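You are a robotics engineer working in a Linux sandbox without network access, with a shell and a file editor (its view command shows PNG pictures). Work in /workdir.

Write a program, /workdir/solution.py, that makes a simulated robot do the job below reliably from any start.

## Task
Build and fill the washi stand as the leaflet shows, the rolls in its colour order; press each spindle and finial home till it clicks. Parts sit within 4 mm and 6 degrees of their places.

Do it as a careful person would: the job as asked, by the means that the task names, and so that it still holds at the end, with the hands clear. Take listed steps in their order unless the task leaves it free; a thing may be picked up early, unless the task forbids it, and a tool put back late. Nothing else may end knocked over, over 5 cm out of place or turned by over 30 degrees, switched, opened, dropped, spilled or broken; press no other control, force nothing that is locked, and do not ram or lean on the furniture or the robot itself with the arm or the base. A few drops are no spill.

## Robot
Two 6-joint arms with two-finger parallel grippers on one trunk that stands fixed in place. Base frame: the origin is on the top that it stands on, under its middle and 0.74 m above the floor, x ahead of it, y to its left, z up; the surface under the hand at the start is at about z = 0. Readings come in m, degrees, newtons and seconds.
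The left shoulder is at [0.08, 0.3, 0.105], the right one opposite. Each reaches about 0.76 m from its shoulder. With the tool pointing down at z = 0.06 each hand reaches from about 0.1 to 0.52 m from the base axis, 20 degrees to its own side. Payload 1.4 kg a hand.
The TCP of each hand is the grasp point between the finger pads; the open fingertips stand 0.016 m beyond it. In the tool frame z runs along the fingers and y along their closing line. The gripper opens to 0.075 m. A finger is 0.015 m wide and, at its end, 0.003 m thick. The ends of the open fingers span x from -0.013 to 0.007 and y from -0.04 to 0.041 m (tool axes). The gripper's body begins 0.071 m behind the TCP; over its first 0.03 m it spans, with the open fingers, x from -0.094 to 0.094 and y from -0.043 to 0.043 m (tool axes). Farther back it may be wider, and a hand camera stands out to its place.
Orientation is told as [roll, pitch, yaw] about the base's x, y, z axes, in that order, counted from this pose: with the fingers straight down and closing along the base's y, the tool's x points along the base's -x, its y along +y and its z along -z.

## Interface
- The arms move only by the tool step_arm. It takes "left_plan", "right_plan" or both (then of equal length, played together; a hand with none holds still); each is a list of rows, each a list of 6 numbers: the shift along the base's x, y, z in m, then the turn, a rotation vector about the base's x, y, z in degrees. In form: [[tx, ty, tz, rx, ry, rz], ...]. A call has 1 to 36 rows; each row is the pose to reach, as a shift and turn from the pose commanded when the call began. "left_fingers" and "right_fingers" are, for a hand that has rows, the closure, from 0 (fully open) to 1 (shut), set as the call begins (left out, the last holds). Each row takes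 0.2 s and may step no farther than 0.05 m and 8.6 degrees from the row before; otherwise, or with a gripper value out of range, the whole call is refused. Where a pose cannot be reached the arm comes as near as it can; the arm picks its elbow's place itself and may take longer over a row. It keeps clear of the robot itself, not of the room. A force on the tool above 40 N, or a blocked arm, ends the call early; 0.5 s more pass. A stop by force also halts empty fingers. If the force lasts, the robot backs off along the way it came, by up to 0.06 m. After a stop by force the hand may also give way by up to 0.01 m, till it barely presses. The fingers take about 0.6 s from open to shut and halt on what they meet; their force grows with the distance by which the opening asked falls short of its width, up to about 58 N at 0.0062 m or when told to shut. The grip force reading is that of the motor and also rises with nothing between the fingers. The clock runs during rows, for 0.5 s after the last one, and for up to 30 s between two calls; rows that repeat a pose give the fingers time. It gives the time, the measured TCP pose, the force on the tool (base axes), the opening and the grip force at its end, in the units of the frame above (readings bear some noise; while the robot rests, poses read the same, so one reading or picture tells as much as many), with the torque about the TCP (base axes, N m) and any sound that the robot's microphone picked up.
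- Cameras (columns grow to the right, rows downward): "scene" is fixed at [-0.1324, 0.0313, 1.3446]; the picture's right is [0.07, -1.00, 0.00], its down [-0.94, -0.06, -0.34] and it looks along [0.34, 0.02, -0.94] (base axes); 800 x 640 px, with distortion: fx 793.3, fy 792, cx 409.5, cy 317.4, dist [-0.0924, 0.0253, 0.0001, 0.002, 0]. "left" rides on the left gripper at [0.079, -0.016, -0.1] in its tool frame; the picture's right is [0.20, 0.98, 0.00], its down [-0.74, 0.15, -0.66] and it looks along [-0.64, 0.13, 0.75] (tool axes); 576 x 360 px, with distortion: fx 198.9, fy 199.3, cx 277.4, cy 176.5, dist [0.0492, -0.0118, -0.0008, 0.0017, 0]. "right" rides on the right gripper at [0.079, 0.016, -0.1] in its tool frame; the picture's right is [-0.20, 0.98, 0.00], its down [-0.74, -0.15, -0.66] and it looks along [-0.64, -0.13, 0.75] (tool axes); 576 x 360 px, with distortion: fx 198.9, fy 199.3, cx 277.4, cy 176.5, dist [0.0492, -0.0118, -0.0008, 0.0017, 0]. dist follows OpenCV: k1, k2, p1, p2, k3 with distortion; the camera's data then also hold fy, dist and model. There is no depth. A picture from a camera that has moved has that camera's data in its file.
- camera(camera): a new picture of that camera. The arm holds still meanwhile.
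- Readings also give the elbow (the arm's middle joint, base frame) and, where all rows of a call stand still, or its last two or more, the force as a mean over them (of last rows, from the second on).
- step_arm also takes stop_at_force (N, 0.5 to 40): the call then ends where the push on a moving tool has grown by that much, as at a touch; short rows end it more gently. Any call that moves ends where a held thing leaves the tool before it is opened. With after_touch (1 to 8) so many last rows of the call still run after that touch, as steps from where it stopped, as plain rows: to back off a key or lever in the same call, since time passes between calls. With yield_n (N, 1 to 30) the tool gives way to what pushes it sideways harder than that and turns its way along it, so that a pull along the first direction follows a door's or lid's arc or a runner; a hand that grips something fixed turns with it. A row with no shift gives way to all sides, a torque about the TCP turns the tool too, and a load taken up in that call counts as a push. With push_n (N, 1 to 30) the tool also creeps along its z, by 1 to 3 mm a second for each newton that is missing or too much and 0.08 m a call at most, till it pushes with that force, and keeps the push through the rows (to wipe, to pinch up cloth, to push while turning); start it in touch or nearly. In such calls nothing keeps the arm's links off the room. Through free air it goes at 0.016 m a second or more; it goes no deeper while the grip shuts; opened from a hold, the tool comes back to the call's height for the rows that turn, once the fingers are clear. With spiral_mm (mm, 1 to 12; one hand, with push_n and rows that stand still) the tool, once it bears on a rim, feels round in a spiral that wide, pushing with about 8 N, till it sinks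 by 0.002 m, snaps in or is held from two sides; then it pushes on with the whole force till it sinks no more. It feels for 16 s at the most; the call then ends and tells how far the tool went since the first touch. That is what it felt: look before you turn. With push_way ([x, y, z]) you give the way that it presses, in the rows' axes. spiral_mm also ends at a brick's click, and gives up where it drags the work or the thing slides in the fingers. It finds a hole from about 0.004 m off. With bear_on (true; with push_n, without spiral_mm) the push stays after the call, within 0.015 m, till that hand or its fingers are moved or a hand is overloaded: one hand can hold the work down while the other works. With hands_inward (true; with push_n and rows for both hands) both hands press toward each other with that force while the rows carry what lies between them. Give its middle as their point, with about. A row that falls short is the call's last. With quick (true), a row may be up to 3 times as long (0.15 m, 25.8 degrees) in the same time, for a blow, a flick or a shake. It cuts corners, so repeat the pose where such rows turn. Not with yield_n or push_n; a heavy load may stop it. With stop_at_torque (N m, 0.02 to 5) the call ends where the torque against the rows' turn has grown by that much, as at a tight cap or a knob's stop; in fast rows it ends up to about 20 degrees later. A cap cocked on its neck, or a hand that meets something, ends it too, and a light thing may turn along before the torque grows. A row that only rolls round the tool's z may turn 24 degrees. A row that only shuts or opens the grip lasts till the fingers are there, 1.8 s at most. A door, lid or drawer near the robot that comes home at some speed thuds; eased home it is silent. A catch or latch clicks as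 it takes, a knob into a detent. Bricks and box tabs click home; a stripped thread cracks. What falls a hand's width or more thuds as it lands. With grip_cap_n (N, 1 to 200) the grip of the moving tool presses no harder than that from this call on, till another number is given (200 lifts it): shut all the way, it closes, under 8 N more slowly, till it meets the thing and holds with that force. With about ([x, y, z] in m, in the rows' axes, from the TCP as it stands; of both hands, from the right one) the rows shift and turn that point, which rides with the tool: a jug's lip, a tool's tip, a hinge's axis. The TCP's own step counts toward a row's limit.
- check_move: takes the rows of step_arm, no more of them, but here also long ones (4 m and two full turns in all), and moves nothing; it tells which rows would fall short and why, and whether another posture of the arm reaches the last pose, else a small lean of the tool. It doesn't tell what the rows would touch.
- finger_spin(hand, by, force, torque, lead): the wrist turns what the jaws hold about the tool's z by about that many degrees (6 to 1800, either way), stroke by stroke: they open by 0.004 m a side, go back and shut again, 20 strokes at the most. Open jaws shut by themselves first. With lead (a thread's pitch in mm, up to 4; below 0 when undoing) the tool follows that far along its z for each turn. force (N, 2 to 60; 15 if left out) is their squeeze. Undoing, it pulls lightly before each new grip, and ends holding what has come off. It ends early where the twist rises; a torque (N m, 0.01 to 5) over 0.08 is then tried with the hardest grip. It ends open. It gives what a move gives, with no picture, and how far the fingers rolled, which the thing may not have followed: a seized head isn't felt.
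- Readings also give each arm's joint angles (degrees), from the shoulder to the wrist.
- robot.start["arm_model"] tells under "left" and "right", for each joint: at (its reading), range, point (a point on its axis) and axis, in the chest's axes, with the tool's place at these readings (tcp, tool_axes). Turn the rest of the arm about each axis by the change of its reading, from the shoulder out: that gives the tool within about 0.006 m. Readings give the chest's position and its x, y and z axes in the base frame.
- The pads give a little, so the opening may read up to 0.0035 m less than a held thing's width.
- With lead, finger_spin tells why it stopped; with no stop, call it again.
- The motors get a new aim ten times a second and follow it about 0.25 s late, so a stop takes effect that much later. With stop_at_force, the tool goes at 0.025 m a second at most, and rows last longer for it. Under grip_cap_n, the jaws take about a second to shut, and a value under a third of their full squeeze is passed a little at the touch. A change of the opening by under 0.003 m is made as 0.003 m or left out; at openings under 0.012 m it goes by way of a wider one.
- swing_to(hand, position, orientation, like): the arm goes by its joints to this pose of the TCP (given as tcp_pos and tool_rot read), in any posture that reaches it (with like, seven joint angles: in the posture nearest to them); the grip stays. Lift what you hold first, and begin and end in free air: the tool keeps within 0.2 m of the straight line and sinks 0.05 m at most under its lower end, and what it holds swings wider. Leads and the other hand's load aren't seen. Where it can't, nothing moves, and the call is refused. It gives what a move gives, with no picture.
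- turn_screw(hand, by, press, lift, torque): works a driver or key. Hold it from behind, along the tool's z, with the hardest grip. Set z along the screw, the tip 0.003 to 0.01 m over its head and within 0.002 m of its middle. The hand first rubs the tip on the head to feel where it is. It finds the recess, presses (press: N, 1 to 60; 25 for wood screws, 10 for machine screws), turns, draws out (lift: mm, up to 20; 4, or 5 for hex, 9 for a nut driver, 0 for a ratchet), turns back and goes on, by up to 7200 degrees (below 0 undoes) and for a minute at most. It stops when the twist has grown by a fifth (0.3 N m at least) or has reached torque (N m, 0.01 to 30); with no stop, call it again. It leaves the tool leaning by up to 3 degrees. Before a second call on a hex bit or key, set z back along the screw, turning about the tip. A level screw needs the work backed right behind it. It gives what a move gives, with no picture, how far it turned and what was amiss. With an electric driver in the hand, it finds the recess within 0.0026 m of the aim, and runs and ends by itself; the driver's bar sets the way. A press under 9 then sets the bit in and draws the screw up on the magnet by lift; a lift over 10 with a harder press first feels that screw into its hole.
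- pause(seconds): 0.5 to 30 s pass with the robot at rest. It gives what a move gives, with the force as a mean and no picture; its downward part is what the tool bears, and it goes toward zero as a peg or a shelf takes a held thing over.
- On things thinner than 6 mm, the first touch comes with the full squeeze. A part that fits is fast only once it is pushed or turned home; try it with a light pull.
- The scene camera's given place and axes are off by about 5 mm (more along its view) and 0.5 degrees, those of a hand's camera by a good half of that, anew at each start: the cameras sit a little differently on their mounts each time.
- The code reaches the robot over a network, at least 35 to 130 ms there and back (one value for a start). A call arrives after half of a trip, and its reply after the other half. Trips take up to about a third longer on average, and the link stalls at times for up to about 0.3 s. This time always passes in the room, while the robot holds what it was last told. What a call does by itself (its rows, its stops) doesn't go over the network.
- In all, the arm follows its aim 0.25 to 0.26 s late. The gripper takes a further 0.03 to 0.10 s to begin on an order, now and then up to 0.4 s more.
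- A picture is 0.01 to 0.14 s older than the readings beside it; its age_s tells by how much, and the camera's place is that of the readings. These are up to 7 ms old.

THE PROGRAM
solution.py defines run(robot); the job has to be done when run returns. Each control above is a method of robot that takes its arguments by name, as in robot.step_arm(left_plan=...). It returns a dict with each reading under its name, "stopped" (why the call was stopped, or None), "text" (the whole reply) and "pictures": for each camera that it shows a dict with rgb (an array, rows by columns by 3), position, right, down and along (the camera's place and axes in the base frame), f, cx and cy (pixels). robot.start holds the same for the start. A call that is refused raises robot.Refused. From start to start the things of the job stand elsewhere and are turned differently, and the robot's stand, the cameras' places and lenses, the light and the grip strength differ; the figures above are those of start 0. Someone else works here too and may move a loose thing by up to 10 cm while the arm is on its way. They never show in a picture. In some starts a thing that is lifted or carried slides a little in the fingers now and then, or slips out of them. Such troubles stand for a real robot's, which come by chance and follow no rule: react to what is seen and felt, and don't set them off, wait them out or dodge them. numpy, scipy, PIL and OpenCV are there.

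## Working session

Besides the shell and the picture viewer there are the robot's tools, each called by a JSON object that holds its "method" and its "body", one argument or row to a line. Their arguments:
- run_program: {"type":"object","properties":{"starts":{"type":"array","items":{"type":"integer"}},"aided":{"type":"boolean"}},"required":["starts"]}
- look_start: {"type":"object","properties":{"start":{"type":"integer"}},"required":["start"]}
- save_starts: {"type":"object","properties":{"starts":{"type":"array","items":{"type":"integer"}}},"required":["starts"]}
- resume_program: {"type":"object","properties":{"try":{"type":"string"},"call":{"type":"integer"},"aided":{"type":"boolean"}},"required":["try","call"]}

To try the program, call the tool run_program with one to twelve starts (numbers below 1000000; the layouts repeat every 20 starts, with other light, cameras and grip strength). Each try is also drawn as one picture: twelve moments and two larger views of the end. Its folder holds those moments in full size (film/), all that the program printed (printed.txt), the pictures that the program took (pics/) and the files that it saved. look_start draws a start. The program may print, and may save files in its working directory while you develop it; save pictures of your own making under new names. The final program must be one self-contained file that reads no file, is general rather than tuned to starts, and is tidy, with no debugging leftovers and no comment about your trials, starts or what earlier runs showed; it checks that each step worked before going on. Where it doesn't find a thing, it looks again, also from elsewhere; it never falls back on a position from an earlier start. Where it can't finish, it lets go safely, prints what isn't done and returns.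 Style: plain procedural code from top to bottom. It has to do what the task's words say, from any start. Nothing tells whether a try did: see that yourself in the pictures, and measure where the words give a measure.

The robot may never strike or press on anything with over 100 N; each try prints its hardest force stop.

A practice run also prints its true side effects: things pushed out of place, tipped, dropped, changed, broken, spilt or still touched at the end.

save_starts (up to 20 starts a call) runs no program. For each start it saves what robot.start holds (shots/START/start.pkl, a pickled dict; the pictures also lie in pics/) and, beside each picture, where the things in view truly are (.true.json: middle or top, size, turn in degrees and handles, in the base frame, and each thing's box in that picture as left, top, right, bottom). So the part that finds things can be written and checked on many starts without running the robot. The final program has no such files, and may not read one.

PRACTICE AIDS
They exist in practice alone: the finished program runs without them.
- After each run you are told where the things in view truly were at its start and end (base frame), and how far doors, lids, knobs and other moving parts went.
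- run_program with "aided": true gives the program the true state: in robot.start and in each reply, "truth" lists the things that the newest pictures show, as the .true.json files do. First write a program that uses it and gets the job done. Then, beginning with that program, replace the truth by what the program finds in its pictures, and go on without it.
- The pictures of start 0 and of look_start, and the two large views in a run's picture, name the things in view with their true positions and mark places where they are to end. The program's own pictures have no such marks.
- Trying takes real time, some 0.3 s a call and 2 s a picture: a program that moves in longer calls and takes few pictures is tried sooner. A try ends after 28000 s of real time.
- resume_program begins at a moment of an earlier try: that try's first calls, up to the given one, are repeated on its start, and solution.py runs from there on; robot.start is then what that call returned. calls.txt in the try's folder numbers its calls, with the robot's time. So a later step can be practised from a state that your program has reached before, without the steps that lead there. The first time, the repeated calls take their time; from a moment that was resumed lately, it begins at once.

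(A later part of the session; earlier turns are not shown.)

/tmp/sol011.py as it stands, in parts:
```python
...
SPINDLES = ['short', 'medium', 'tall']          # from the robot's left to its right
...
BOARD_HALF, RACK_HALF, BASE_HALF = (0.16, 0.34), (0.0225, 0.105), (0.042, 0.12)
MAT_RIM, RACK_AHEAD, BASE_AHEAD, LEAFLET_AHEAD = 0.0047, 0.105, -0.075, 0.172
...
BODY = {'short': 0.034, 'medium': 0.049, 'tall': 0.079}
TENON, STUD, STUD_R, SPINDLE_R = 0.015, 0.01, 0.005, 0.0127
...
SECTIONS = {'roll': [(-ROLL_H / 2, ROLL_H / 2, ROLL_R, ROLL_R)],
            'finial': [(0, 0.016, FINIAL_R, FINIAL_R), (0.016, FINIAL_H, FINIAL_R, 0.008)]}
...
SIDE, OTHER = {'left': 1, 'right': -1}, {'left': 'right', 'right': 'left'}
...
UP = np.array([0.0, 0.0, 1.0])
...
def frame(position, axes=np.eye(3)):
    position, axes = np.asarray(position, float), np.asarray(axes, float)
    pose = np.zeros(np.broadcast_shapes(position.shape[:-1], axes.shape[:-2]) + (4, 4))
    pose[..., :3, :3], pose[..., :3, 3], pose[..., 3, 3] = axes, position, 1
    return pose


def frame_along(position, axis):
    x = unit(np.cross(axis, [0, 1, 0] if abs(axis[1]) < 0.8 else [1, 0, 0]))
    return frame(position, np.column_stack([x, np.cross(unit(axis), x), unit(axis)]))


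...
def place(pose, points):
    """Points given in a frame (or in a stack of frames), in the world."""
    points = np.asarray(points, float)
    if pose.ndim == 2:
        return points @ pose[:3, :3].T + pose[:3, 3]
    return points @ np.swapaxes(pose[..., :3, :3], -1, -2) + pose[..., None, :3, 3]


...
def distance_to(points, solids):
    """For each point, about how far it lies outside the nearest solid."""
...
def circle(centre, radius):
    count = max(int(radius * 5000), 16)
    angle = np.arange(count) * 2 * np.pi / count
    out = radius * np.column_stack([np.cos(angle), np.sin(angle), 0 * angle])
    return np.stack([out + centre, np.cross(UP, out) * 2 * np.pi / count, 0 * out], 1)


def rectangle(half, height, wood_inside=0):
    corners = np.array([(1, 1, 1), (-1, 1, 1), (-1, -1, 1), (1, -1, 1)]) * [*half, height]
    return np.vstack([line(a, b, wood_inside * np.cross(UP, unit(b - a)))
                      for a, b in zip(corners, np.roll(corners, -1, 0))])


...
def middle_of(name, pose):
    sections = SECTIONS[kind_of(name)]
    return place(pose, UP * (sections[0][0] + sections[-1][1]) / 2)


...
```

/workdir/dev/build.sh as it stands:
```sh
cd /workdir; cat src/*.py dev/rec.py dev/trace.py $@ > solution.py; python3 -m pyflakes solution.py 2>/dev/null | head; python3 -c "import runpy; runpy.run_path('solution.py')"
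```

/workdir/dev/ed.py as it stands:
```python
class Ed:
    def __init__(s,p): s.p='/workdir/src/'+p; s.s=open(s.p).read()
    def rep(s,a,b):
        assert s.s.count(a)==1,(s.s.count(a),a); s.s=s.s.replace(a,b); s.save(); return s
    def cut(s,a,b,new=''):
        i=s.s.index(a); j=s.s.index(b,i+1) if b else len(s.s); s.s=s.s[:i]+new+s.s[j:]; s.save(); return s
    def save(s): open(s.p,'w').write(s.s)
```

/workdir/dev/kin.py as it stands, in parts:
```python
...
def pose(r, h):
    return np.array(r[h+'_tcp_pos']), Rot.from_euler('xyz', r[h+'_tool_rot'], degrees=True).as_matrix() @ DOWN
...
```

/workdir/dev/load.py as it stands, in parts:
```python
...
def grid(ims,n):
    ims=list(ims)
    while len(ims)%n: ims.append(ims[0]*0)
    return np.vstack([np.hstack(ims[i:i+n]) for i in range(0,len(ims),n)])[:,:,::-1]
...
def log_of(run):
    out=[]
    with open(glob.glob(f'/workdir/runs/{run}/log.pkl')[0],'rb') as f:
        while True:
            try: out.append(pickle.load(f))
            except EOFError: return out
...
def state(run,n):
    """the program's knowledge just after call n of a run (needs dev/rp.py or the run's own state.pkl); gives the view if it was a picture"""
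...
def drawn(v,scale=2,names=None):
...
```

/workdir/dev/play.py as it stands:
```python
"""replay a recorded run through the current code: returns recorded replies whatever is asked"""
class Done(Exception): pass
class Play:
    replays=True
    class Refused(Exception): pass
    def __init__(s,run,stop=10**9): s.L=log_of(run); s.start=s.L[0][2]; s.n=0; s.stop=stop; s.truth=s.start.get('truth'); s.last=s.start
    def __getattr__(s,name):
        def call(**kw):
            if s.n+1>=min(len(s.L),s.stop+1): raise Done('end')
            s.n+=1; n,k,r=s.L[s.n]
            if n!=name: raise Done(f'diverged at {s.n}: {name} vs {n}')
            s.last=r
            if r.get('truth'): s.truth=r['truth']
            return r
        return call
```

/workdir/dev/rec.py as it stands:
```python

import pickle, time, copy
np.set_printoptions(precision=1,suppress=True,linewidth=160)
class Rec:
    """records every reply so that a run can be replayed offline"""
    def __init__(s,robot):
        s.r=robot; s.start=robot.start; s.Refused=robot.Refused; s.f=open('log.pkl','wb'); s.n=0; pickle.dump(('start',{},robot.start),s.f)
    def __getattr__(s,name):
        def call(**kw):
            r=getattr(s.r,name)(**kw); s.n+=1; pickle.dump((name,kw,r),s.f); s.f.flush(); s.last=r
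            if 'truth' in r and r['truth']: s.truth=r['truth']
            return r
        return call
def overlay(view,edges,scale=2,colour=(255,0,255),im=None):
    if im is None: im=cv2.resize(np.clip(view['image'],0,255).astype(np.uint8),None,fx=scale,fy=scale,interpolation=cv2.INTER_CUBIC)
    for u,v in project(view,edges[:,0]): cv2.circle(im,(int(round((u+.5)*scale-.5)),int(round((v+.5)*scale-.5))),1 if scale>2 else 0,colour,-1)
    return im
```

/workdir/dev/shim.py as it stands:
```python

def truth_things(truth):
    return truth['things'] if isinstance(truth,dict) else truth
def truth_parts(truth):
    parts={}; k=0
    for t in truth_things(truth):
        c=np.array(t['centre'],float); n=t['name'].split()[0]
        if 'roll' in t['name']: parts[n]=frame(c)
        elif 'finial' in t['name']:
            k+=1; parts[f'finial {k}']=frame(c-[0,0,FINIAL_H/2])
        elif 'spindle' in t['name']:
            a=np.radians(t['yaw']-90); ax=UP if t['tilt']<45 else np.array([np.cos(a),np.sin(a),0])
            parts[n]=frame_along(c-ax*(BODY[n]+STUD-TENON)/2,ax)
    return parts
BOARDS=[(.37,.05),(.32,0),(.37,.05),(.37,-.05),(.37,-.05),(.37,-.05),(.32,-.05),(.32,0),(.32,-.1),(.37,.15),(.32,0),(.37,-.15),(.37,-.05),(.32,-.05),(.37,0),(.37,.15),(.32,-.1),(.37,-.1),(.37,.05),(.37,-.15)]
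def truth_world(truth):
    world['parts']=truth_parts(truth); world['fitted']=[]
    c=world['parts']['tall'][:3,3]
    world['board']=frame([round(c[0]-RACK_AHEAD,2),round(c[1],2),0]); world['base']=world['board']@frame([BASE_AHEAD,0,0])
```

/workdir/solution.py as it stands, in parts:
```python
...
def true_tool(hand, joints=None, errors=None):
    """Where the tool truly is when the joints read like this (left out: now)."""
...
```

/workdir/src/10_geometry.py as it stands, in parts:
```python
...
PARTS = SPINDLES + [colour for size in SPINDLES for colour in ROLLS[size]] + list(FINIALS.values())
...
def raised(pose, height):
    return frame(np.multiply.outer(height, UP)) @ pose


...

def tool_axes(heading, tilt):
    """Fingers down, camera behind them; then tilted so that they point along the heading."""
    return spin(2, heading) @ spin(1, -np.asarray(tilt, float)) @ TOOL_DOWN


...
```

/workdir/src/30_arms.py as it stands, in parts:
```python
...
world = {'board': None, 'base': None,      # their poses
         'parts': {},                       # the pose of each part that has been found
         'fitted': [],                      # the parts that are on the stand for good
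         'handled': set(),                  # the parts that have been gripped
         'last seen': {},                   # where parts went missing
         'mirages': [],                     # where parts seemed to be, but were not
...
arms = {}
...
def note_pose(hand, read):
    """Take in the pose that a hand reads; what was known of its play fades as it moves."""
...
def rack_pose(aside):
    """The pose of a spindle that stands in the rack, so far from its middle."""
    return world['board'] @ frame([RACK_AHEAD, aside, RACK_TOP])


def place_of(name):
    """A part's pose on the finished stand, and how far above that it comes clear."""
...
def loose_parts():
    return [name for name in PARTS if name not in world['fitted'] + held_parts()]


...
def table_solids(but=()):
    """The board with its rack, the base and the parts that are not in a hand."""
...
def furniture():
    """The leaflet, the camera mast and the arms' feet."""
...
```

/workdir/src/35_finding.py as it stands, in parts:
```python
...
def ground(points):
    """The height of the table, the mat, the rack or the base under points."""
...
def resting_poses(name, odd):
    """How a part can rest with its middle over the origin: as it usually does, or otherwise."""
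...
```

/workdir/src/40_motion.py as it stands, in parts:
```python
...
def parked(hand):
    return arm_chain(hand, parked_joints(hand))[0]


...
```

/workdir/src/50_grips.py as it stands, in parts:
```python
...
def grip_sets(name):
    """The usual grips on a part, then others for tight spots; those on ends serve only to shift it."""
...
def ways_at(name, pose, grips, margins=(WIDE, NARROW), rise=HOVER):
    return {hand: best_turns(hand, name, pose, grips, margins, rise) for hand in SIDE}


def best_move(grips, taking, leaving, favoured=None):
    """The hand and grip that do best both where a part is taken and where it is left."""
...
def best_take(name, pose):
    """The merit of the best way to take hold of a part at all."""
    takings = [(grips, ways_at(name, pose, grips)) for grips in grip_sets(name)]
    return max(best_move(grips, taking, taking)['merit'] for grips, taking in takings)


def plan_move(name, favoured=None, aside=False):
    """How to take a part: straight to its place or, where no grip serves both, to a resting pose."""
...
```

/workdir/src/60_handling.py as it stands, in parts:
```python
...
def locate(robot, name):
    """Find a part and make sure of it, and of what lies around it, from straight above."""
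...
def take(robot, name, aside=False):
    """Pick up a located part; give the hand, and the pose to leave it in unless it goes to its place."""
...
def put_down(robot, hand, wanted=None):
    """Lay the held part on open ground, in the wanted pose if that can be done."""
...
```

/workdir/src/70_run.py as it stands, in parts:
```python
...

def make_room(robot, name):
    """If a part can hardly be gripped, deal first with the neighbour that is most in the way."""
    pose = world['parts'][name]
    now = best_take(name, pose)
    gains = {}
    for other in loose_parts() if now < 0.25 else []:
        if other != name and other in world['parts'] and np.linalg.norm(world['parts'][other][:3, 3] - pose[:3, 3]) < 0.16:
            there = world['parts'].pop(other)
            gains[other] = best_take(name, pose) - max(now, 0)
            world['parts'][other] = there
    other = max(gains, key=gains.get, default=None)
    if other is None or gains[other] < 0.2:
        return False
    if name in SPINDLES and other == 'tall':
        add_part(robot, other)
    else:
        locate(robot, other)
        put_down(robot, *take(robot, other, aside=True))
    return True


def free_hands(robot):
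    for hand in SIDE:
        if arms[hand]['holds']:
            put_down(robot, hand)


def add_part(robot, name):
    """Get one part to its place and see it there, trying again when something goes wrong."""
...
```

```bash
cd /workdir && ls shots shots/0 shots/0/pics dev; export OMP_NUM_THREADS=1 OPENBLAS_NUM_THREADS=1; python3 - <<'EOF'
exec(open('/workdir/dev/load.py').read())
im=np.full((520,900,3),255,np.uint8); im2=im.copy()
def px(p): return int(450-p[1]*800), int(470-p[0]*800)
rows=[]
for s in range(20):
    t=json.load(open(glob.glob(f'/workdir/shots/{s}/pics/*scene*.true.json')[0]))
    P=truth_parts(t); b=np.array(BOARDS[s])
    for n,p in P.items():
        m=middle_of(n,p); rel=m[:2]-b
        if n=='tall': continue
        col=(0,0,255) if n in SPINDLES else (0,140,0) if 'finial' in n else (255,0,0)
        cv2.circle(im,px(rel+[0.35,0]),3,col,-1); cv2.circle(im2,px(m),3,col,-1)
        rows.append((s,n,*m[:2],*rel))
    d=[np.linalg.norm((middle_of(a,P[a])-middle_of(c,P[c]))[:2]) for a in P for c in P if a<c]
    print(s,len(P),round(min(d),3),end=' | ')
def rect(c,h): cv2.rectangle(im,px(np.array(c)+h),px(np.array(c)-h),(0,0,0),1)
rect([0.35,0],np.array(BOARD_HALF)); rect([0.35+RACK_AHEAD,0],np.array(RACK_HALF)); rect([0.35+BASE_AHEAD,0],np.array(BASE_HALF))
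cv2.imwrite('/tmp/a.png',np.hstack([im,im2])[:, :])
R=np.array([r[2:] for r in rows]); print(); print(R.min(0),R.max(0))
EOF
```

```text
dev:
ba.py
bak
build.sh
cam.py
e2.py
ed.py
errfit.py
fing.py
fing2.py
fit0.py
kin.py
load.py
play.py
probe.py
rec.py
rp.py
shim.py
short.py
t1.py
t2.py
t3.py
t4.py
t5.py
trace.py
x1.py
x2.py
x3.py
x4.py

shots:
0
1
10
11
12
13
14
15
16
17
18
19
2
3
4
5
6
7
8
9

shots/0:
pics
start.pkl

shots/0/pics:
000_left.json
000_left.png
000_left.true.json
000_right.json
000_right.png
000_right.true.json
000_scene.json
000_scene.png
000_scene.true.json
0 16 0.061 | 1 16 0.047 | 2 16 0.069 | 3 16 0.059 | 4 15 0.064 | 5 16 0.054 | 6 15 0.068 | 7 16 0.058 | 8 16 0.04 | 9 16 0.068 | 10 15 0.057 | 11 16 0.052 | 12 16 0.073 | 13 16 0.067 | 14 16 0.073 | 15 16 0.067 | 16 16 0.054 | 17 16 0.075 | 18 16 0.07 | 19 15 0.057 | 
[ 0.02 -0.53 -0.32 -0.42] [0.54 0.5  0.17 0.36]
```

View /tmp/a.png

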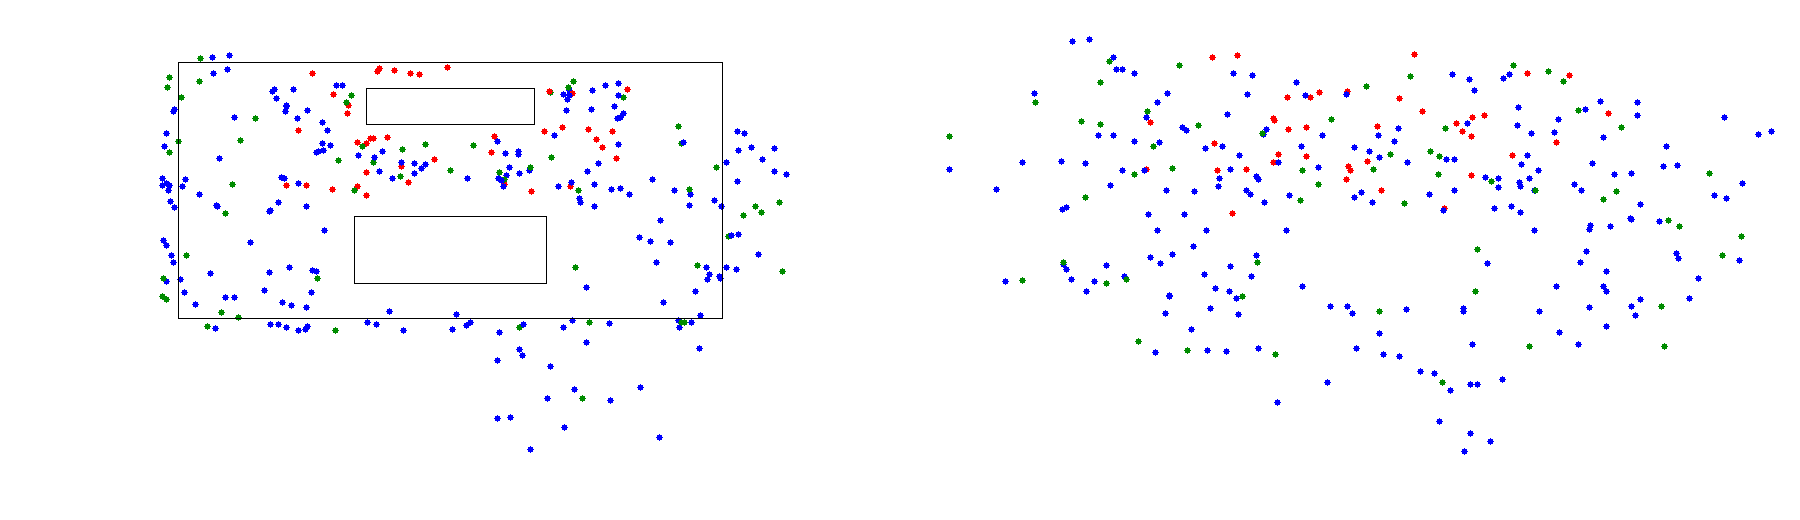

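```bash
cd /workdir && export OMP_NUM_THREADS=1 OPENBLAS_NUM_THREADS=1; cat > dev/mc.py <<'EOF'
exec(open('/workdir/dev/load.py').read())
TR=[truth_parts(json.load(open(glob.glob(f'/workdir/shots/{s}/pics/*scene*.true.json')[0]))) for s in range(20)]
def setup(board,parts,fitted=()):
    world.update(board=frame([*board,0]),parts=dict(parts),fitted=list(fitted)); world['bad grips']=[]
    world['base']=world['board']@frame([BASE_AHEAD,0,0])
    for n in fitted: world['parts'][n]=place_of(n)[0]
    if 'tall' not in fitted: world['parts']['tall']=rack_pose(0)
    arms.clear()
    for h in SIDE: note_pose(h,parked(h)); arms[h].update(opening=0.075)
def merits(name):
    out=[]
    for grips in grip_sets(name):
        t=ways_at(name,world['parts'][name],grips); out.append(best_move(grips,t,t)['merit'])
    return np.array(out)
EOF
python3 - <<'EOF'
exec(open('/workdir/dev/mc.py').read())
for s in range(20):
    for n in SPINDLES[:2]:
        if n not in TR[s]: continue
        m=middle_of(n,TR[s][n]); rel=m[:2]-BOARDS[s]
        if rel[0]>0.13:
            setup(BOARDS[s],TR[s]); a=merits(n); setup(BOARDS[s],TR[s],['tall']); b=merits(n)
            print(s,n,BOARDS[s],(rel*1000).round(),round(m[2]*1000),TR[s][n][:3,2],a,b)
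EOF
```

```text
1 short (0.32, 0) [146.  49.] 20 [-0.33 -0.95  0.  ] [-1.   -1.   -1.    0.45 -1.  ] [-1.  -1.  -1.   0.7 -1. ]
1 medium (0.32, 0) [153.   3.] 20 [0.33 0.95 0.  ] [-1.    0.05 -1.   -1.  ] [-1.    0.05 -1.   -1.  ]
13 medium (0.32, -0.05) [152.  88.] 20 [-0.42 -0.91  0.  ] [-1.    0.11  0.02 -1.  ] [-1.    0.28  0.02 -1.  ]
14 short (0.37, 0) [145. 172.] 20 [-0.12  0.99  0.  ] [0.92 0.71 1.05 0.71 0.71] [0.92 0.71 1.05 0.71 0.71]
16 short (0.32, -0.1) [144.  38.] 20 [0. 1. 0.] [-1. -1. -1. -1.  0.] [-1.   -1.    0.88  0.25  0.  ]
18 short (0.37, 0.05) [148.  91.] 20 [-0.21  0.98  0.  ] [-1.    0.    1.    0.    0.68] [-1.    0.    1.04  0.63  0.68]
19 short (0.37, -0.15) [150.  70.] 20 [0.64 0.77 0.  ] [-1. -1. -1. -1. -1.] [ 0.5  0.  -1.  -1.  -1. ]
```

```bash
cd /workdir && export OMP_NUM_THREADS=1 OPENBLAS_NUM_THREADS=1; cat > /tmp/m1.py <<'EOF'
exec(open('/workdir/dev/mc.py').read())
rng=np.random.default_rng(int(sys.argv[1])); out=[]
while len(out)<60:
    n=SPINDLES[rng.integers(2)]; b=(rng.choice([0.32,0.37]),rng.choice(np.arange(-.15,.16,.05)))
    rel=np.array([rng.uniform(0.143,0.155),rng.uniform(-0.12,0.15)]); a=rng.uniform(-0.5,0.5)+np.pi*rng.integers(2)+np.pi/2
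    ax=np.array([np.cos(a),np.sin(a),0]); P=frame_along(np.r_[rel+b,0.0197]-ax*(BODY[n]+STUD-TENON)/2,ax)
    setup(b,{n:P})
    pts=place(P,np.vstack([circle(z*UP,r)[:,0] for z0,z1,r0,r1 in SECTIONS[n] for z,r in ((z0,r0),(z1,r1))]))
    if distance_to(pts,table_solids(but=[n])[1:]+furniture()).min()<0: continue
    m0=merits(n); setup(b,{n:P},['tall']); m1=merits(n)
    out.append((n,b,P,m0,m1))
pickle.dump(out,open(f'/tmp/gap{sys.argv[1]}.pkl','wb'))
EOF
python3 /tmp/m1.py 0 & python3 /tmp/m1.py 1; wait; python3 - <<'EOF'
exec(open('/workdir/dev/mc.py').read())
O=pickle.load(open('/tmp/gap0.pkl','rb'))+pickle.load(open('/tmp/gap1.pkl','rb'))
for n in SPINDLES[:2]:
    for k in (3,4):
        m=np.array([o[k].max() for o in O if o[0]==n]); print(n,k,len(m),'none',(m<0).mean().round(2),'<.02',(m<.02).mean().round(2),'<.25',(m<.25).mean().round(2))
for n,b,P,m0,m1 in O:
    if m1.max()<0.02: print(n,np.round(b,2),((middle_of(n,P)[:2]-b)*1000).round(),P[:2,2],m1)
EOF
```

```text
short 3 62 none 0.02 <.02 0.08 <.25 0.19
short 4 62 none 0.0 <.02 0.0 <.25 0.05
medium 3 58 none 0.03 <.02 0.12 <.25 0.22
medium 4 58 none 0.0 <.02 0.05 <.25 0.09
medium [0.37 0.05] [143.  72.] [ 0.07 -1.  ] [-1. -1.  0.  0.]
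medium [ 0.32 -0.1 ] [154. -66.] [-0.47  0.88] [ 0.  0. -1. -1.]
medium [0.37 0.  ] [145.  62.] [-0.07  1.  ] [-1. -1.  0.  0.]
```

```bash
cd /workdir && export OMP_NUM_THREADS=1 OPENBLAS_NUM_THREADS=1; cat > /tmp/e3.py <<'EOF'
import sys; sys.path.insert(0,'/workdir/dev')
from ed import Ed
r=Ed('70_run.py')
r.cut('def make_room','def free_hands','''def make_room(robot, name):
    """If a part can hardly be gripped, deal first with the neighbour that is most in the way."""
    parts, gains = world['parts'], {}
    now = max(best_take(name, parts[name]), 0)
    for other in loose_parts() if now < 0.25 else []:
        if other != name and other in parts and apart(parts[other], parts[name]) < 0.16:
            there = parts[other]
            parts[other] = raised(there, 1)
            gains[other] = best_take(name, parts[name]) - now + 0.17 * (other == 'tall')
            parts[other] = there
    other = max(gains, key=gains.get, default=None)
    if other is None or gains[other] < 0.2:
        return False
    if other == 'tall':                         # the spindles may go in in any order
        add_part(robot, other)
    else:
        locate(robot, other)
        put_down(robot, *take(robot, other, aside=True))
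    return True


''')
Ed('10_geometry.py').rep('''def tool_axes(heading, tilt):''','''def apart(pose, other):
    return np.linalg.norm(pose[:3, 3] - other[:3, 3])


def tool_axes(heading, tilt):''')
EOF
python3 /tmp/e3.py; cat > /tmp/m2.py <<'EOF'
exec(open('/workdir/dev/mc.py').read())
rng=np.random.default_rng(int(sys.argv[1])); out=[]
pool=[(middle_of(n,P)[:2],middle_of(n,P)[:2]-BOARDS[s]) for s in range(20) for n,P in TR[s].items() if n not in SPINDLES]
while len(out)<250:
    k=rng.integers(3,len(PARTS)); n=PARTS[k]; b=np.array((rng.choice([0.32,0.37]),rng.choice(np.arange(-.15,.16,.05))))
    a,rel=pool[rng.integers(len(pool))]
    p=np.r_[rel+b+rng.normal(size=2)*0.02,0]
    setup(b,{},PARTS[:k])
    if p[0]<0.02 or p[0]>0.54: continue
    p[2]=ground(p)
    if distance_to(p+0.02*UP,table_solids()[1:3]+furniture())<0.032: continue
    P=world['parts'][n]=frame(p)@resting_poses(n,False)[0]
    m=plan_move(n); out.append((n,b,P,m['merit'],m.get('rest') is not None,merits(n).max() if m['merit']<0.1 else 1))
pickle.dump(out,open(f'/tmp/gen{sys.argv[1]}.pkl','wb'))
EOF
time (python3 /tmp/m2.py 0 & python3 /tmp/m2.py 1; wait); python3 - <<'EOF'
exec(open('/workdir/dev/mc.py').read())
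O=pickle.load(open('/tmp/gen0.pkl','rb'))+pickle.load(open('/tmp/gen1.pkl','rb'))
m=np.array([o[3] for o in O]); print(len(m),'none',(m<0).mean().round(3),'<.02',(m<.02).mean().round(3),'<.25',(m<.25).mean().round(3),'relay',np.mean([o[4] for o in O]))
for n,b,P,m0,r,t in O:
    if m0<0.05: print(n,np.round(b,2),(middle_of(n,P)[:2]*1000).round(),((middle_of(n,P)[:2]-b)*1000).round(),round(m0,3),r,round(t,3))
EOF
```

```text
500 none 0.0 <.02 0.006 <.25 0.008 relay 0.0
black [0.32 0.15] [141. 356.] [-179.  206.] 0.0 False 0.0
finial 2 [0.32 0.05] [ 136. -266.] [-184. -316.] 0.0 False 0.0
yellow [ 0.37 -0.1 ] [ 128. -255.] [-242. -155.] 0.0 False 0.0
real	2m58.728s
user	5m44.505s
sys	0m10.899s
```

```bash
cd /workdir && bash dev/build.sh && cp solution.py /tmp/sol_015.py
```

```text
(no output)
```

{"method": "run_program", "body": {
  "starts": [12,16,19,39]
}}

```text
start 12: the program ran to its end; ended at 793 s after 543 calls; force stops 0; side effects: none; picture: runs/016_start12/film.png
truly, at the start (base frame, m): pink washi roll middle [0.384, -0.072, 0.015], turned -45.0 degrees; red washi roll middle [0.356, 0.3, 0.012], turned 2.0 degrees; orange washi roll middle [0.404, -0.395, 0.013], turned 69.0 degrees; yellow washi roll middle [0.242, 0.123, 0.015], turned -44.0 degrees; green washi roll middle [0.393, -0.222, 0.015], turned 137.0 degrees; teal washi roll middle [0.469, 0.128, 0.015], turned 15.0 degrees; blue washi roll middle [0.242, 0.282, 0.015], turned 84.0 degrees; purple washi roll middle [0.046, -0.151, 0.008], turned -78.0 degrees; black washi roll middle [0.205, -0.352, 0.013], turned 12.0 degrees; white washi roll middle [0.418, 0.034, 0.015], turned -47.0 degrees; short beech spindle middle [0.376, 0.129, 0.02], turned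 154.0 degrees; walnut finial middle [0.377, 0.222, 0.019], turned 144.0 degrees; medium beech spindle middle [0.443, -0.168, 0.02], turned -164.0 degrees; walnut finial middle [0.312, -0.398, 0.016], turned 20.0 degrees; tall beech spindle middle [0.475, -0.05, 0.06], turned 90.0 degrees; walnut finial middle [0.506, -0.204, 0.019], turned -127.0 degrees
truly, at the end (base frame, m): pink washi roll middle [0.295, 0.027, 0.037], turned -158.0 degrees; red washi roll middle [0.296, 0.03, 0.052], turned 40.0 degrees; orange washi roll middle [0.296, -0.051, 0.037], turned 150.0 degrees; yellow washi roll middle [0.295, -0.051, 0.052], turned -65.0 degrees; green washi roll middle [0.295, -0.049, 0.067], turned 28.0 degrees; teal washi roll middle [0.295, -0.126, 0.037], turned -33.0 degrees; blue washi roll middle [0.295, -0.126, 0.052], turned 83.0 degrees; purple washi roll middle [0.296, -0.127, 0.067], turned -29.0 degrees; black washi roll middle [0.295, -0.128, 0.082], turned 97.0 degrees; white washi roll middle [0.294, -0.129, 0.097], turned -69.0 degrees; walnut finial middle [0.295, 0.028, 0.075], turned 113.0 degrees; medium beech spindle middle [0.295, -0.05, 0.051], turned 179.0 degrees; walnut finial middle [0.295, -0.128, 0.12], turned 151.0 degrees; walnut finial middle [0.295, -0.05, 0.09], turned 140.0 degrees; marble base middle [0.295, -0.05, 0.018], turned -90.0 degrees; tape project board middle [0.37, -0.05, 0.012], turned -90.0 degrees
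[542] The stand is built and filled.

start 16: the program ran to its end; ended at 969 s after 669 calls; force stops 0; side effects: none; picture: runs/016_start16/film.png
truly, at the start (base frame, m): pink washi roll middle [0.364, -0.186, 0.015], turned -105.0 degrees; red washi roll middle [0.145, -0.042, 0.012], turned 133.0 degrees; orange washi roll middle [0.113, -0.19, 0.008], turned -66.0 degrees; yellow washi roll middle [0.152, 0.115, 0.013], turned 69.0 degrees; green washi roll middle [0.451, -0.294, 0.015], turned -77.0 degrees; teal washi roll middle [0.334, -0.028, 0.015], turned -26.0 degrees; blue washi roll middle [0.374, 0.257, 0.011], turned -58.0 degrees; purple washi roll middle [0.214, -0.424, 0.015], turned -78.0 degrees; black washi roll middle [0.036, -0.175, 0.008], turned -8.0 degrees; white washi roll middle [0.334, 0.107, 0.015], turned -163.0 degrees; short beech spindle middle [0.464, -0.062, 0.02], turned 180.0 degrees; walnut finial middle [0.448, 0.253, 0.015], turned -73.0 degrees; medium beech spindle middle [0.394, 0.089, 0.02], turned 171.0 degrees; walnut finial middle [0.292, -0.489, 0.012], turned -148.0 degrees; tall beech spindle middle [0.425, -0.1, 0.06], turned 90.0 degrees; walnut finial middle [0.357, 0.04, 0.019], turned 11.0 degrees
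truly, at the end (base frame, m): pink washi roll middle [0.245, -0.024, 0.037], turned 71.0 degrees; red washi roll middle [0.245, -0.024, 0.052], turned -77.0 degrees; orange washi roll middle [0.245, -0.101, 0.037], turned 136.0 degrees; yellow washi roll middle [0.245, -0.101, 0.052], turned 115.0 degrees; green washi roll middle [0.244, -0.101, 0.067], turned -18.0 degrees; teal washi roll middle [0.244, -0.18, 0.037], turned -67.0 degrees; blue washi roll middle [0.244, -0.177, 0.052], turned -60.0 degrees; purple washi roll middle [0.245, -0.178, 0.067], turned 107.0 degrees; black washi roll middle [0.245, -0.177, 0.082], turned 34.0 degrees; white washi roll middle [0.246, -0.178, 0.097], turned 161.0 degrees; walnut finial middle [0.245, -0.178, 0.12], turned -71.0 degrees; walnut finial middle [0.245, -0.1, 0.09], turned 153.0 degrees; tall beech spindle middle [0.245, -0.178, 0.066], turned 64.0 degrees; walnut finial middle [0.245, -0.022, 0.075], turned -9.0 degrees; marble base middle [0.245, -0.1, 0.018], turned -90.0 degrees; tape project board middle [0.32, -0.1, 0.012], turned -90.0 degrees
[39] short: it slipped from the fingers
[267] orange: it is not where it was
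[411] black: the fingers do not get down round it
[668] The stand is built and filled.

start 19: the program ran to its end; ended at 843 s after 574 calls; force stops 0; side effects: none; picture: runs/016_start19/film.png
truly, at the start (base frame, m): pink washi roll middle [0.431, -0.209, 0.015], turned -141.0 degrees; red washi roll middle [0.343, 0.076, 0.015], turned -38.0 degrees; orange washi roll middle [0.311, -0.387, 0.015], turned 78.0 degrees; yellow washi roll middle [0.348, 0.195, 0.013], turned -175.0 degrees; green washi roll middle [0.46, -0.359, 0.015], turned -97.0 degrees; teal washi roll middle [0.411, -0.056, 0.015], turned -68.0 degrees; blue washi roll middle [0.279, 0.196, 0.013], turned 118.0 degrees; purple washi roll middle [0.419, -0.511, 0.011], turned -135.0 degrees; black washi roll middle [0.179, -0.321, 0.008], turned 135.0 degrees; white washi roll middle [0.468, 0.056, 0.015], turned -122.0 degrees; short beech spindle middle [0.52, -0.08, 0.02], turned 140.0 degrees; walnut finial middle [0.217, 0.135, 0.019], turned 84.0 degrees; medium beech spindle middle [0.493, -0.274, 0.02], turned -131.0 degrees; tall beech spindle middle [0.475, -0.15, 0.06], turned 90.0 degrees; walnut finial middle [0.427, -0.119, 0.019], turned 153.0 degrees; tape project board middle [0.37, -0.15, 0.012], turned -90.0 degrees
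truly, at the end (base frame, m): pink washi roll middle [0.294, -0.073, 0.037], turned -89.0 degrees; red washi roll middle [0.295, -0.072, 0.052], turned 173.0 degrees; orange washi roll middle [0.296, -0.15, 0.037], turned 138.0 degrees; yellow washi roll middle [0.294, -0.149, 0.052], turned -146.0 degrees; green washi roll middle [0.294, -0.15, 0.067], turned -66.0 degrees; teal washi roll middle [0.295, -0.227, 0.037], turned 42.0 degrees; blue washi roll middle [0.294, -0.228, 0.052], turned 17.0 degrees; purple washi roll middle [0.296, -0.227, 0.067], turned 37.0 degrees; black washi roll middle [0.296, -0.228, 0.082], turned -35.0 degrees; white washi roll middle [0.294, -0.229, 0.097], turned -122.0 degrees; walnut finial middle [0.295, -0.072, 0.075], turned -85.0 degrees; walnut finial middle [0.295, -0.228, 0.12], turned 117.0 degrees; walnut finial middle [0.295, -0.15, 0.09], turned 154.0 degrees; marble base middle [0.295, -0.15, 0.018], turned -90.0 degrees; tape project board middle [0.37, -0.15, 0.012], turned -90.0 degrees
[59] short: the fingers do not get down round it
[71] short: the fingers do not get down round it
[573] The stand is built and filled.

start 39: the program ran to its end; ended at 907 s after 618 calls; force stops 0; side effects: none; picture: runs/016_start39/film.png
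truly, at the start (base frame, m): pink washi roll middle [0.431, -0.209, 0.015], turned -141.0 degrees; red washi roll middle [0.343, 0.076, 0.015], turned -38.0 degrees; orange washi roll middle [0.311, -0.387, 0.015], turned 78.0 degrees; yellow washi roll middle [0.348, 0.195, 0.013], turned -175.0 degrees; green washi roll middle [0.46, -0.359, 0.015], turned -97.0 degrees; teal washi roll middle [0.411, -0.056, 0.015], turned -68.0 degrees; blue washi roll middle [0.279, 0.196, 0.013], turned 118.0 degrees; purple washi roll middle [0.419, -0.511, 0.011], turned -135.0 degrees; black washi roll middle [0.179, -0.321, 0.008], turned 135.0 degrees; white washi roll middle [0.468, 0.056, 0.015], turned -122.0 degrees; short beech spindle middle [0.52, -0.08, 0.02], turned 140.0 degrees; walnut finial middle [0.217, 0.135, 0.019], turned 84.0 degrees; medium beech spindle middle [0.493, -0.274, 0.02], turned -131.0 degrees; tall beech spindle middle [0.475, -0.15, 0.06], turned 90.0 degrees; walnut finial middle [0.427, -0.119, 0.019], turned 153.0 degrees; tape project board middle [0.37, -0.15, 0.012], turned -90.0 degrees
truly, at the end (base frame, m): pink washi roll middle [0.295, -0.071, 0.037], turned -79.0 degrees; red washi roll middle [0.294, -0.073, 0.052], turned 178.0 degrees; orange washi roll middle [0.296, -0.149, 0.037], turned -21.0 degrees; yellow washi roll middle [0.294, -0.149, 0.052], turned -146.0 degrees; green washi roll middle [0.295, -0.149, 0.067], turned 79.0 degrees; teal washi roll middle [0.295, -0.229, 0.037], turned 42.0 degrees; blue washi roll middle [0.294, -0.229, 0.052], turned 97.0 degrees; purple washi roll middle [0.295, -0.229, 0.067], turned 37.0 degrees; black washi roll middle [0.296, -0.227, 0.082], turned -35.0 degrees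; white washi roll middle [0.294, -0.228, 0.097], turned -135.0 degrees; walnut finial middle [0.295, -0.072, 0.075], turned -4.0 degrees; walnut finial middle [0.295, -0.228, 0.12], turned 137.0 degrees; walnut finial middle [0.295, -0.15, 0.09], turned 152.0 degrees; marble base middle [0.295, -0.15, 0.018], turned -90.0 degrees; tape project board middle [0.37, -0.15, 0.012], turned -90.0 degrees
[494] finial 1: it has not stayed in its place
[617] The stand is built and filled.
```

```bash
cd /workdir; tr(){ awk -v a=$2 -v b=$3 -F'[][]' '$2>=a && $2<=b' runs/$1/trace.txt | cut -c1-200; echo; }; tr 016_start16 10 70; tr 016_start16 385 450; tr 016_start19 39 110; tr 016_start39 470 520
```

```text
[11]    look r 130/0.84 0.7d 10.7mm stand 0/0.00 
[11]    spot right  [] missing ['short', 'black']
[14]    look l 572/0.79 3.2d 20.6mm stand 0/0.00 
[16]    look l 657/0.82 0.2d 2.8mm stand 0/0.00 
[18]    look l 583/0.72 0.4d 2.7mm stand 0/0.00 
[20]    look l 399/0.70 1.1d 6.2mm stand 91/0.98 
[20]    spot left  [] missing ['short', 'black']
[22]    look l 183/0.81 0.7d 3.7mm stand 0/0.00 
[22]    spot left  [] missing ['short', 'black']
[24]    look l 409/0.81 0.6d 2.5mm stand 121/0.87 
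[24]    spot left  ['black'] missing ['short']
[26]    look l 568/0.84 0.3d 0.7mm stand 200/0.92 
[26]    spot left  ['short'] missing []
[29]    look r 453/0.68 0.6d 4.5mm stand 0/0.00 
[29]    spot right  ['tall', 'short'] missing ['teal']
[29]  plan short 0.38 left at [472.4 -68.2  19.8] ax [0.0, 1.0, -0.0] lean -50 w10 o18 RELAY
[33]    look l 400/0.79 0.5d 3.6mm stand 163/0.95 
[33]    refit 17 m0.72 c0.77 [-2.2 -1.4  0.3]
[38]   gripped short 0.0084 off [ 0.1 -0.4  1. ]
[39] !! short: it slipped from the fingers
[42]    look r 492/0.60 0.4d 3.8mm stand 0/0.00 
[42]    spot right  ['short'] missing []
[44]    look r 390/0.72 0.5d 2.2mm stand 0/0.00 
[44]    spot right  ['tall', 'medium', 'finial 1', 'short'] missing ['teal']
[44]  plan short 0.39 left at [474.  -44.1  19.8] ax [-0.04, 1.0, 0.0] lean -50 w10 o18 RELAY
[48]    look l 367/0.83 0.3d 2.8mm stand 158/0.94 
[48]    refit 19 m0.75 c0.80 [-0.5 -1.5  0.3]
[52]   gripped short 0.0084 off [ 0.2  0.9 -0. ]
[54]    look l 426/0.75 0.2d 1.7mm stand 165/0.94 
[54]    hold 28 m0.65/0.61 s0.89 shift 0.4
[56]    look l 376/0.87 0.5d 1.9mm stand 38/0.66 
[56]    hold 30 m0.70/0.78 s0.90 shift 0.8
[56]    spot left  ['white'] missing []
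[63]    look l 420/0.92 0.6d 1.0mm stand 188/0.91 
[63]    spot left  ['yellow', 'white', 'short', 'medium'] missing []
[63]  plan short 0.95 left at [259.1 174.6  20. ] ax [-0.02, 1.0, -0.0] lean 45 w25 o41 
[66]    look l 226/0.92 0.6d 2.3mm stand 0/0.00 
[66]    refit 32 m0.76 c0.91 [ 0.4 -0.3  0.1]

[387]   gripped purple 0.0425 off [-0.2  0.3  0.4]
[389]    look r 150/0.85 0.5d 1.8mm stand 0/0.00 
[389]    hold 137 m0.89/0.89 s0.87 shift 0.8
[391]    look r 672/0.84 0.6d 2.5mm stand 309/0.85 
[391]    hold 133 m0.85/0.85 s0.86 shift 1.0
[393]   sink 41 short 1.3 off [-0.3 -0.5 42.3] F [0.  0.5 1.1]
[394]   sink 1 short -1.5 off [-0.6 -1.6 -0.5] F [0.  0.4 1.6]
[397]    look r 740/0.86 0.6d 2.2mm stand 375/0.84 
[397]    in place purple True 86 m0.88 [0.2 0.7 0.3] c0.65
[397] DONE purple t 72
[399]    look r 420/0.78 0.8d 3.8mm stand 236/0.65 
[399]    spot right  ['black'] missing []
[399]  plan black 0.27 left at [  41.9 -182.3    7.3] ax [-0.0, 0.0, 1.0] lean 35 w43 o51 
[403]    look l 215/0.91 1.0d 8.0mm stand 50/0.94 
[403]    refit 60 m0.83 c0.94 [-1.2 -0.5  0.3]
[411] !! black: the fingers do not get down round it
[414]    look r 417/0.78 0.9d 3.3mm stand 238/0.66 
[414]    spot right  ['black'] missing []
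[414]  plan black 0.07 right at [  42.  -182.2    7.3] ax [-0.0, 0.0, 1.0] lean -20 w43 o59 
[415]   NOT ALLOWED right hand would fall short: row 13, 14, 15, 16, 17, 18, 19, 20, 21, 22, 23, 24, 25, 26, 27, 28 (row 13: the arm would meet the robot's body; short by 0.003 m and 2.0 degrees; no c
[415]  plan black 0.00 left at [  42.  -182.2    7.3] ax [-0.0, 0.0, 1.0] lean 20 w43 o59 RELAY
[416]   NOT ALLOWED t: 629.9
[416]  plan black 0.00 left at [  42.  -182.2    7.3] ax [-0.0, 0.0, 1.0] lean 45 w43 o51 
[419]    look l 196/0.86 1.1d 6.7mm stand 38/0.86 
[419]    refit 48 m0.80 c0.88 [-2.  -2.8  0.7]
[428]   gripped black 0.043 off [-1.6  2.8 -3.6]
[430]    look l 160/0.86 1.0d 6.5mm stand 15/0.91 
[430]    hold 105 m0.85/0.83 s0.78 shift 6.6
[433]    look l 479/0.68 0.5d 3.6mm stand 164/0.71 
[433]    hold 103 m0.95/0.98 s0.93 shift 2.2
[439]   sink 26 short 0.2 off [-0.6  1.4 26.2] F [ 1.  -1.3  1.8]
[441]   sink 1 short 2.0 off [-1.   0.6  3. ] F [ 0.4 -0.1  4. ]
[444]    look l 613/0.77 0.5d 3.6mm stand 281/0.67 
[444]    in place black True 93 m0.83 [ 0.2  0.3 -0.2] c0.95
[444] DONE black t 85
[446]    look l 584/0.87 0.4d 1.3mm stand 340/0.81 
[446]    spot left  ['white', 'finial 1'] missing []
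[446]  plan white 0.89 left at [339.8 101.   14.7] ax [-0.0, 0.0, 1.0] lean 30 w43 o59 
[449]    look l 430/0.80 0.3d 1.4mm stand 107/0.84 
[449]    refit 52 m0.85 c0.65 [ 0.  -0.4  0.1]

[40]    look r 454/0.89 0.4d 4.0mm stand 164/0.87 
[40]    hold 172 m0.66/0.65 s0.70 shift 0.2
[40]    spot right  ['red'] missing ['finial 3']
[48]    look l 365/0.74 0.6d 8.1mm stand 54/0.95 
[48]    spot left  ['red', 'short'] missing ['finial 1', 'finial 3']
[50]    look l 523/0.77 0.2d 1.4mm stand 186/0.86 
[50]    spot left  ['red', 'short'] missing ['finial 1', 'finial 3']
[50]  plan short 0.77 right at [303.   14.4  19.9] ax [0.86, -0.51, 0.0] lean 60 w25 o41 
[54]    look r 486/0.97 0.1d 1.5mm stand 215/0.91 
[54]    refit 36 m0.84 c0.91 [ 0.5 -0.1  0.2]
[59] !! short: the fingers do not get down round it
[62]    look l 496/0.74 0.2d 4.8mm stand 129/0.89 
[62]    spot left  ['red', 'short', 'teal'] missing ['finial 3']
[62]  plan short 0.37 right at [303.1  14.3  20. ] ax [0.86, -0.5, 0.0] lean 60 w25 o41 
[66]    look r 490/0.97 0.1d 1.3mm stand 215/0.91 
[66]    refit 37 m0.85 c0.90 [ 0.2 -0.   0.2]
[71] !! short: the fingers do not get down round it
[74]    look l 491/0.72 0.2d 3.4mm stand 126/0.89 
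[74]    spot left  ['red', 'teal', 'short'] missing ['finial 3']
[74]  plan short 0.39 right at [303.1  14.5  19.9] ax [0.86, -0.5, 0.0] lean 120 w25 o41 RELAY
[78]    look r 477/0.86 0.3d 1.8mm stand 183/0.91 
[78]    refit 38 m0.88 c0.78 [-0.4 -0.1  0.3]
[82]   gripped short 0.024 off [0.5 0.5 0.7]
[84]    look r 478/0.88 0.3d 1.9mm stand 189/0.91 
[84]    hold 124 m0.74/0.72 s0.77 shift 1.5
[86]    look r 430/0.78 0.4d 2.5mm stand 139/0.99 
[86]    hold 123 m0.76/0.77 s0.75 shift 0.3
[86]    spot right  ['finial 1'] missing ['red', 'finial 3']
[94]    look l 357/0.76 0.3d 2.2mm stand 53/0.96 
[94]    spot left  ['red', 'short'] missing ['finial 1', 'finial 3']
[94]  plan short 0.79 left at [260.   40.8  19.9] ax [0.87, 0.5, 0.0] lean 55 w25 o41 
[97]    look l 445/0.88 0.3d 24.9mm stand 207/0.97 
[97]    refit 27 m0.78 c0.99 [0.3 0.2 0.1]
[103]   gripped short 0.0243 off [-0.1 -0.3  1. ]
[105]    look l 513/0.88 0.4d 5.6mm stand 203/0.97 
[105]    hold 102 m0.71/0.70 s0.85 shift 3.4
[107]    look l 439/0.77 0.7d 5.4mm stand 202/0.86 
[107]    hold 103 m0.67/0.65 s0.82 shift 0.2

[472]    look r 185/0.98 0.4d 2.3mm stand 0/0.00 
[472]    refit 24 m0.88 c0.72 [-0.2  0.3  0.2]
[476]   gripped finial 1 0.0337 off [ 1.2 -0.1 -1. ]
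[478]    look r 174/0.99 0.4d 2.5mm stand 0/0.00 
[478]    hold 47 m0.81/0.78 s0.83 shift 2.1
[480]    look r 439/0.88 0.3d 0.8mm stand 126/0.90 
[480]    hold 47 m0.71/0.81 s0.51 shift 10.1
[482]    look r 609/0.94 0.4d 2.0mm stand 379/0.87 
[482]    hold 44 m0.80/0.67 s0.57 shift 0.2
[486]    look r 608/0.93 0.2d 1.5mm stand 387/0.86 
[486]    hold 44 m0.82/0.82 s0.70 shift 0.3
[489]   sink 5 short -0.3 off [ 0.1 -0.2  4.7] F [-0.7 -0.2  0.1]
[490]   sink 2 short 1.2 off [0.3 0.3 3.2] F [-0.5 -0.3  0.8]
[494]    look r 745/0.63 0.2d 1.0mm stand 279/0.82 
[494]    in place finial 1 False 61 m0.63 [-1.8 -1.1 -1.4] c0.35
[494] !! finial 1: it has not stayed in its place
[496]    look r 712/0.72 0.2d 1.1mm stand 295/0.74 
[496]    in place finial 1 False 54 m0.59 [-0.5 -0.5 -0.5] c0.33
[498]    look r 610/0.82 0.2d 0.9mm stand 224/0.77 
[498]    in place finial 1 False 55 m0.54 [-1.3 -1.6 -1.1] c0.34
[500]    look r 728/0.79 0.3d 1.0mm stand 338/0.77 
[500]    in place finial 1 False 55 m0.40 [-2.1 -0.1 -1.3] c0.41
[502]    look r 851/0.74 0.3d 1.0mm stand 448/0.70 
[502]    spot right  ['finial 1'] missing []
[504]    look r 628/0.74 0.8d 1.7mm stand 334/0.77 
[504]    spot right  ['finial 1'] missing []
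[504]  plan finial 1 1.04 right at [202.1 -15.5  16.8] ax [-0.31, 0.0, 0.95] lean 10 w34 o50 
[507]    look r 575/0.92 0.6d 2.5mm stand 151/0.74 
[507]    refit 17 m0.63 c0.79 [-1.2  1.   0.8]
[511]   gripped finial 1 0.034 off [-0.1  0.  -0.7]
[513]    look r 554/0.91 0.6d 2.7mm stand 121/0.73 
[513]    hold 43 m0.91/0.91 s0.95 shift 2.2
[515]    look r 829/0.65 0.2d 0.8mm stand 353/0.79 
[515]    hold 42 m0.87/0.83 s0.88 shift 0.4
[519]    look r 797/0.63 0.1d 1.0mm stand 329/0.80 
[519]    hold 41 m0.84/0.83 s0.98 shift 0.3
```

```bash
cd /workdir && export OMP_NUM_THREADS=1 OPENBLAS_NUM_THREADS=1; (python3 dev/rp.py runs/016_start39/solution.py 016_start39 500 & python3 dev/rp.py runs/016_start19/solution.py 016_start19 110; wait); python3 - <<'EOF'
exec(open('/workdir/dev/load.py').read())
L=log_of('016_start19')
for n in range(54,72):
    name,kw,r=L[n]
    if name=='step_arm':
        state('016_start19',n); T=true_tool('right')
        print(n,name,{k:(np.round(v[-1],4).tolist() if 'plan' in k else v) for k,v in kw.items()}, r.get('right_tcp_pos'), r.get('right_wrist_force'), (T[:3,3]*1000).round(1), T[:3,2])
ims=[]
for n in (478,480,482,486,494):
    v=state('016_start39',n); ims.append(drawn(v,3)[250:800,500:1200])
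v=state('016_start19',54); ims.append(cv2.resize(drawn(v,2),(700,550),interpolation=cv2.INTER_AREA))
cv2.imwrite('/tmp/a.png',cv2.resize(grid(ims,3),None,fx=0.75,fy=0.75,interpolation=cv2.INTER_AREA))
EOF
```

```text
end
end
55 step_arm {'right_plan': [0.0007, 0.003, -0.0259, -0.0549, 0.0717, 0.3553]} [0.3074, 0.0232, 0.0562] [-2.6, -2.1, 0.5] [311.7   2.8  51.2] [-0.35  0.38 -0.85]
56 step_arm {'right_plan': [0.0015, 0.0036, -0.0196, -0.058, 0.0676, 0.2876]} [0.3087, 0.0273, 0.0424] [-0.5, -0.8, 2.1] [312.9   6.7  37.4] [-0.36  0.38 -0.85]
57 step_arm {'right_plan': [0.0003, -0.0005, -0.0058, -0.0483, -0.1655, 0.1411]} [0.3091, 0.0278, 0.0422] [5.7, 1.7, 5.7] [313.3   7.2  37.1] [-0.36  0.39 -0.85]
58 step_arm {'right_plan': [-0.0, -0.001, -0.0056, -0.4147, -0.1341, 0.1267]} [0.3093, 0.028, 0.042] [-0.9, -1.5, 8.4] [313.6   7.5  36.9] [-0.36  0.4  -0.85]
59 step_arm {'right_plan': [0.0, 0.0, 0.04, 0.0, 0.0, 0.0]} [0.3075, 0.0262, 0.0598] [-0.6, -0.6, -1.5] [311.7   5.6  55.1] [-0.37  0.37 -0.85]
60 step_arm {'right_plan': [-0.1247, -0.4537, 0.1029, -42.3476, -34.0558, -20.1918]} [0.1836, -0.427, 0.1666] [1.6, 0.1, 0.9] [ 184.2 -421.3  159.5] [ 0.23 -0.23 -0.95]
61 step_arm {'left_plan': [0.0626, -0.3125, -0.0381, 1.8489, 7.0651, -67.4147], 'left_fingers': 0.0} [0.1836, -0.427, 0.1665] [1.1, 0.0, 1.5] [ 184.2 -421.3  159.4] [ 0.23 -0.23 -0.95]
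63 step_arm {'left_plan': [-0.0638, 0.3123, 0.0365, -1.9186, -6.9801, 67.0773]} [0.1835, -0.427, 0.1664] [0.5, -0.4, 1.2] [ 184.1 -421.3  159.3] [ 0.23 -0.23 -0.95]
65 step_arm {'right_plan': [0.1214, 0.4471, -0.0859, 43.0305, 34.0708, 19.768], 'right_fingers': 0.44799999999999995} [0.3049, 0.0199, 0.0794] [-1.9, -1.1, 0.6] [309.   -0.7  74.8] [-0.36  0.38 -0.86]
67 step_arm {'right_plan': [0.002, 0.0035, -0.0247, 0.2138, 0.133, 0.0003]} [0.3074, 0.0234, 0.0556] [1.6, -0.2, 0.1] [312.3   2.8  50.6] [-0.36  0.38 -0.85]
68 step_arm {'right_plan': [0.001, 0.0036, -0.0188, -0.0216, -0.0436, 0.0033]} [0.3086, 0.0266, 0.043] [0.2, 0.3, 2.7] [313.3   5.9  37.8] [-0.35  0.39 -0.85]
69 step_arm {'right_plan': [-0.0001, 0.0004, -0.0062, -0.3532, 0.0671, 0.1779]} [0.3088, 0.0272, 0.0425] [0.6, -1.8, 4.2] [313.5   6.5  37.2] [-0.35  0.39 -0.85]
70 step_arm {'right_plan': [-0.0003, -0.0002, -0.0057, -0.389, -0.0277, 0.4766]} [0.3086, 0.0274, 0.042] [-1.0, -2.5, 6.6] [313.3   6.7  36.8] [-0.36  0.39 -0.85]
71 step_arm {'right_plan': [0.0, 0.0, 0.04, 0.0, 0.0, 0.0]} [0.3063, 0.0275, 0.0609] [0.1, -1.1, -1.5] [311.    6.8  56.3] [-0.38  0.37 -0.85]
```

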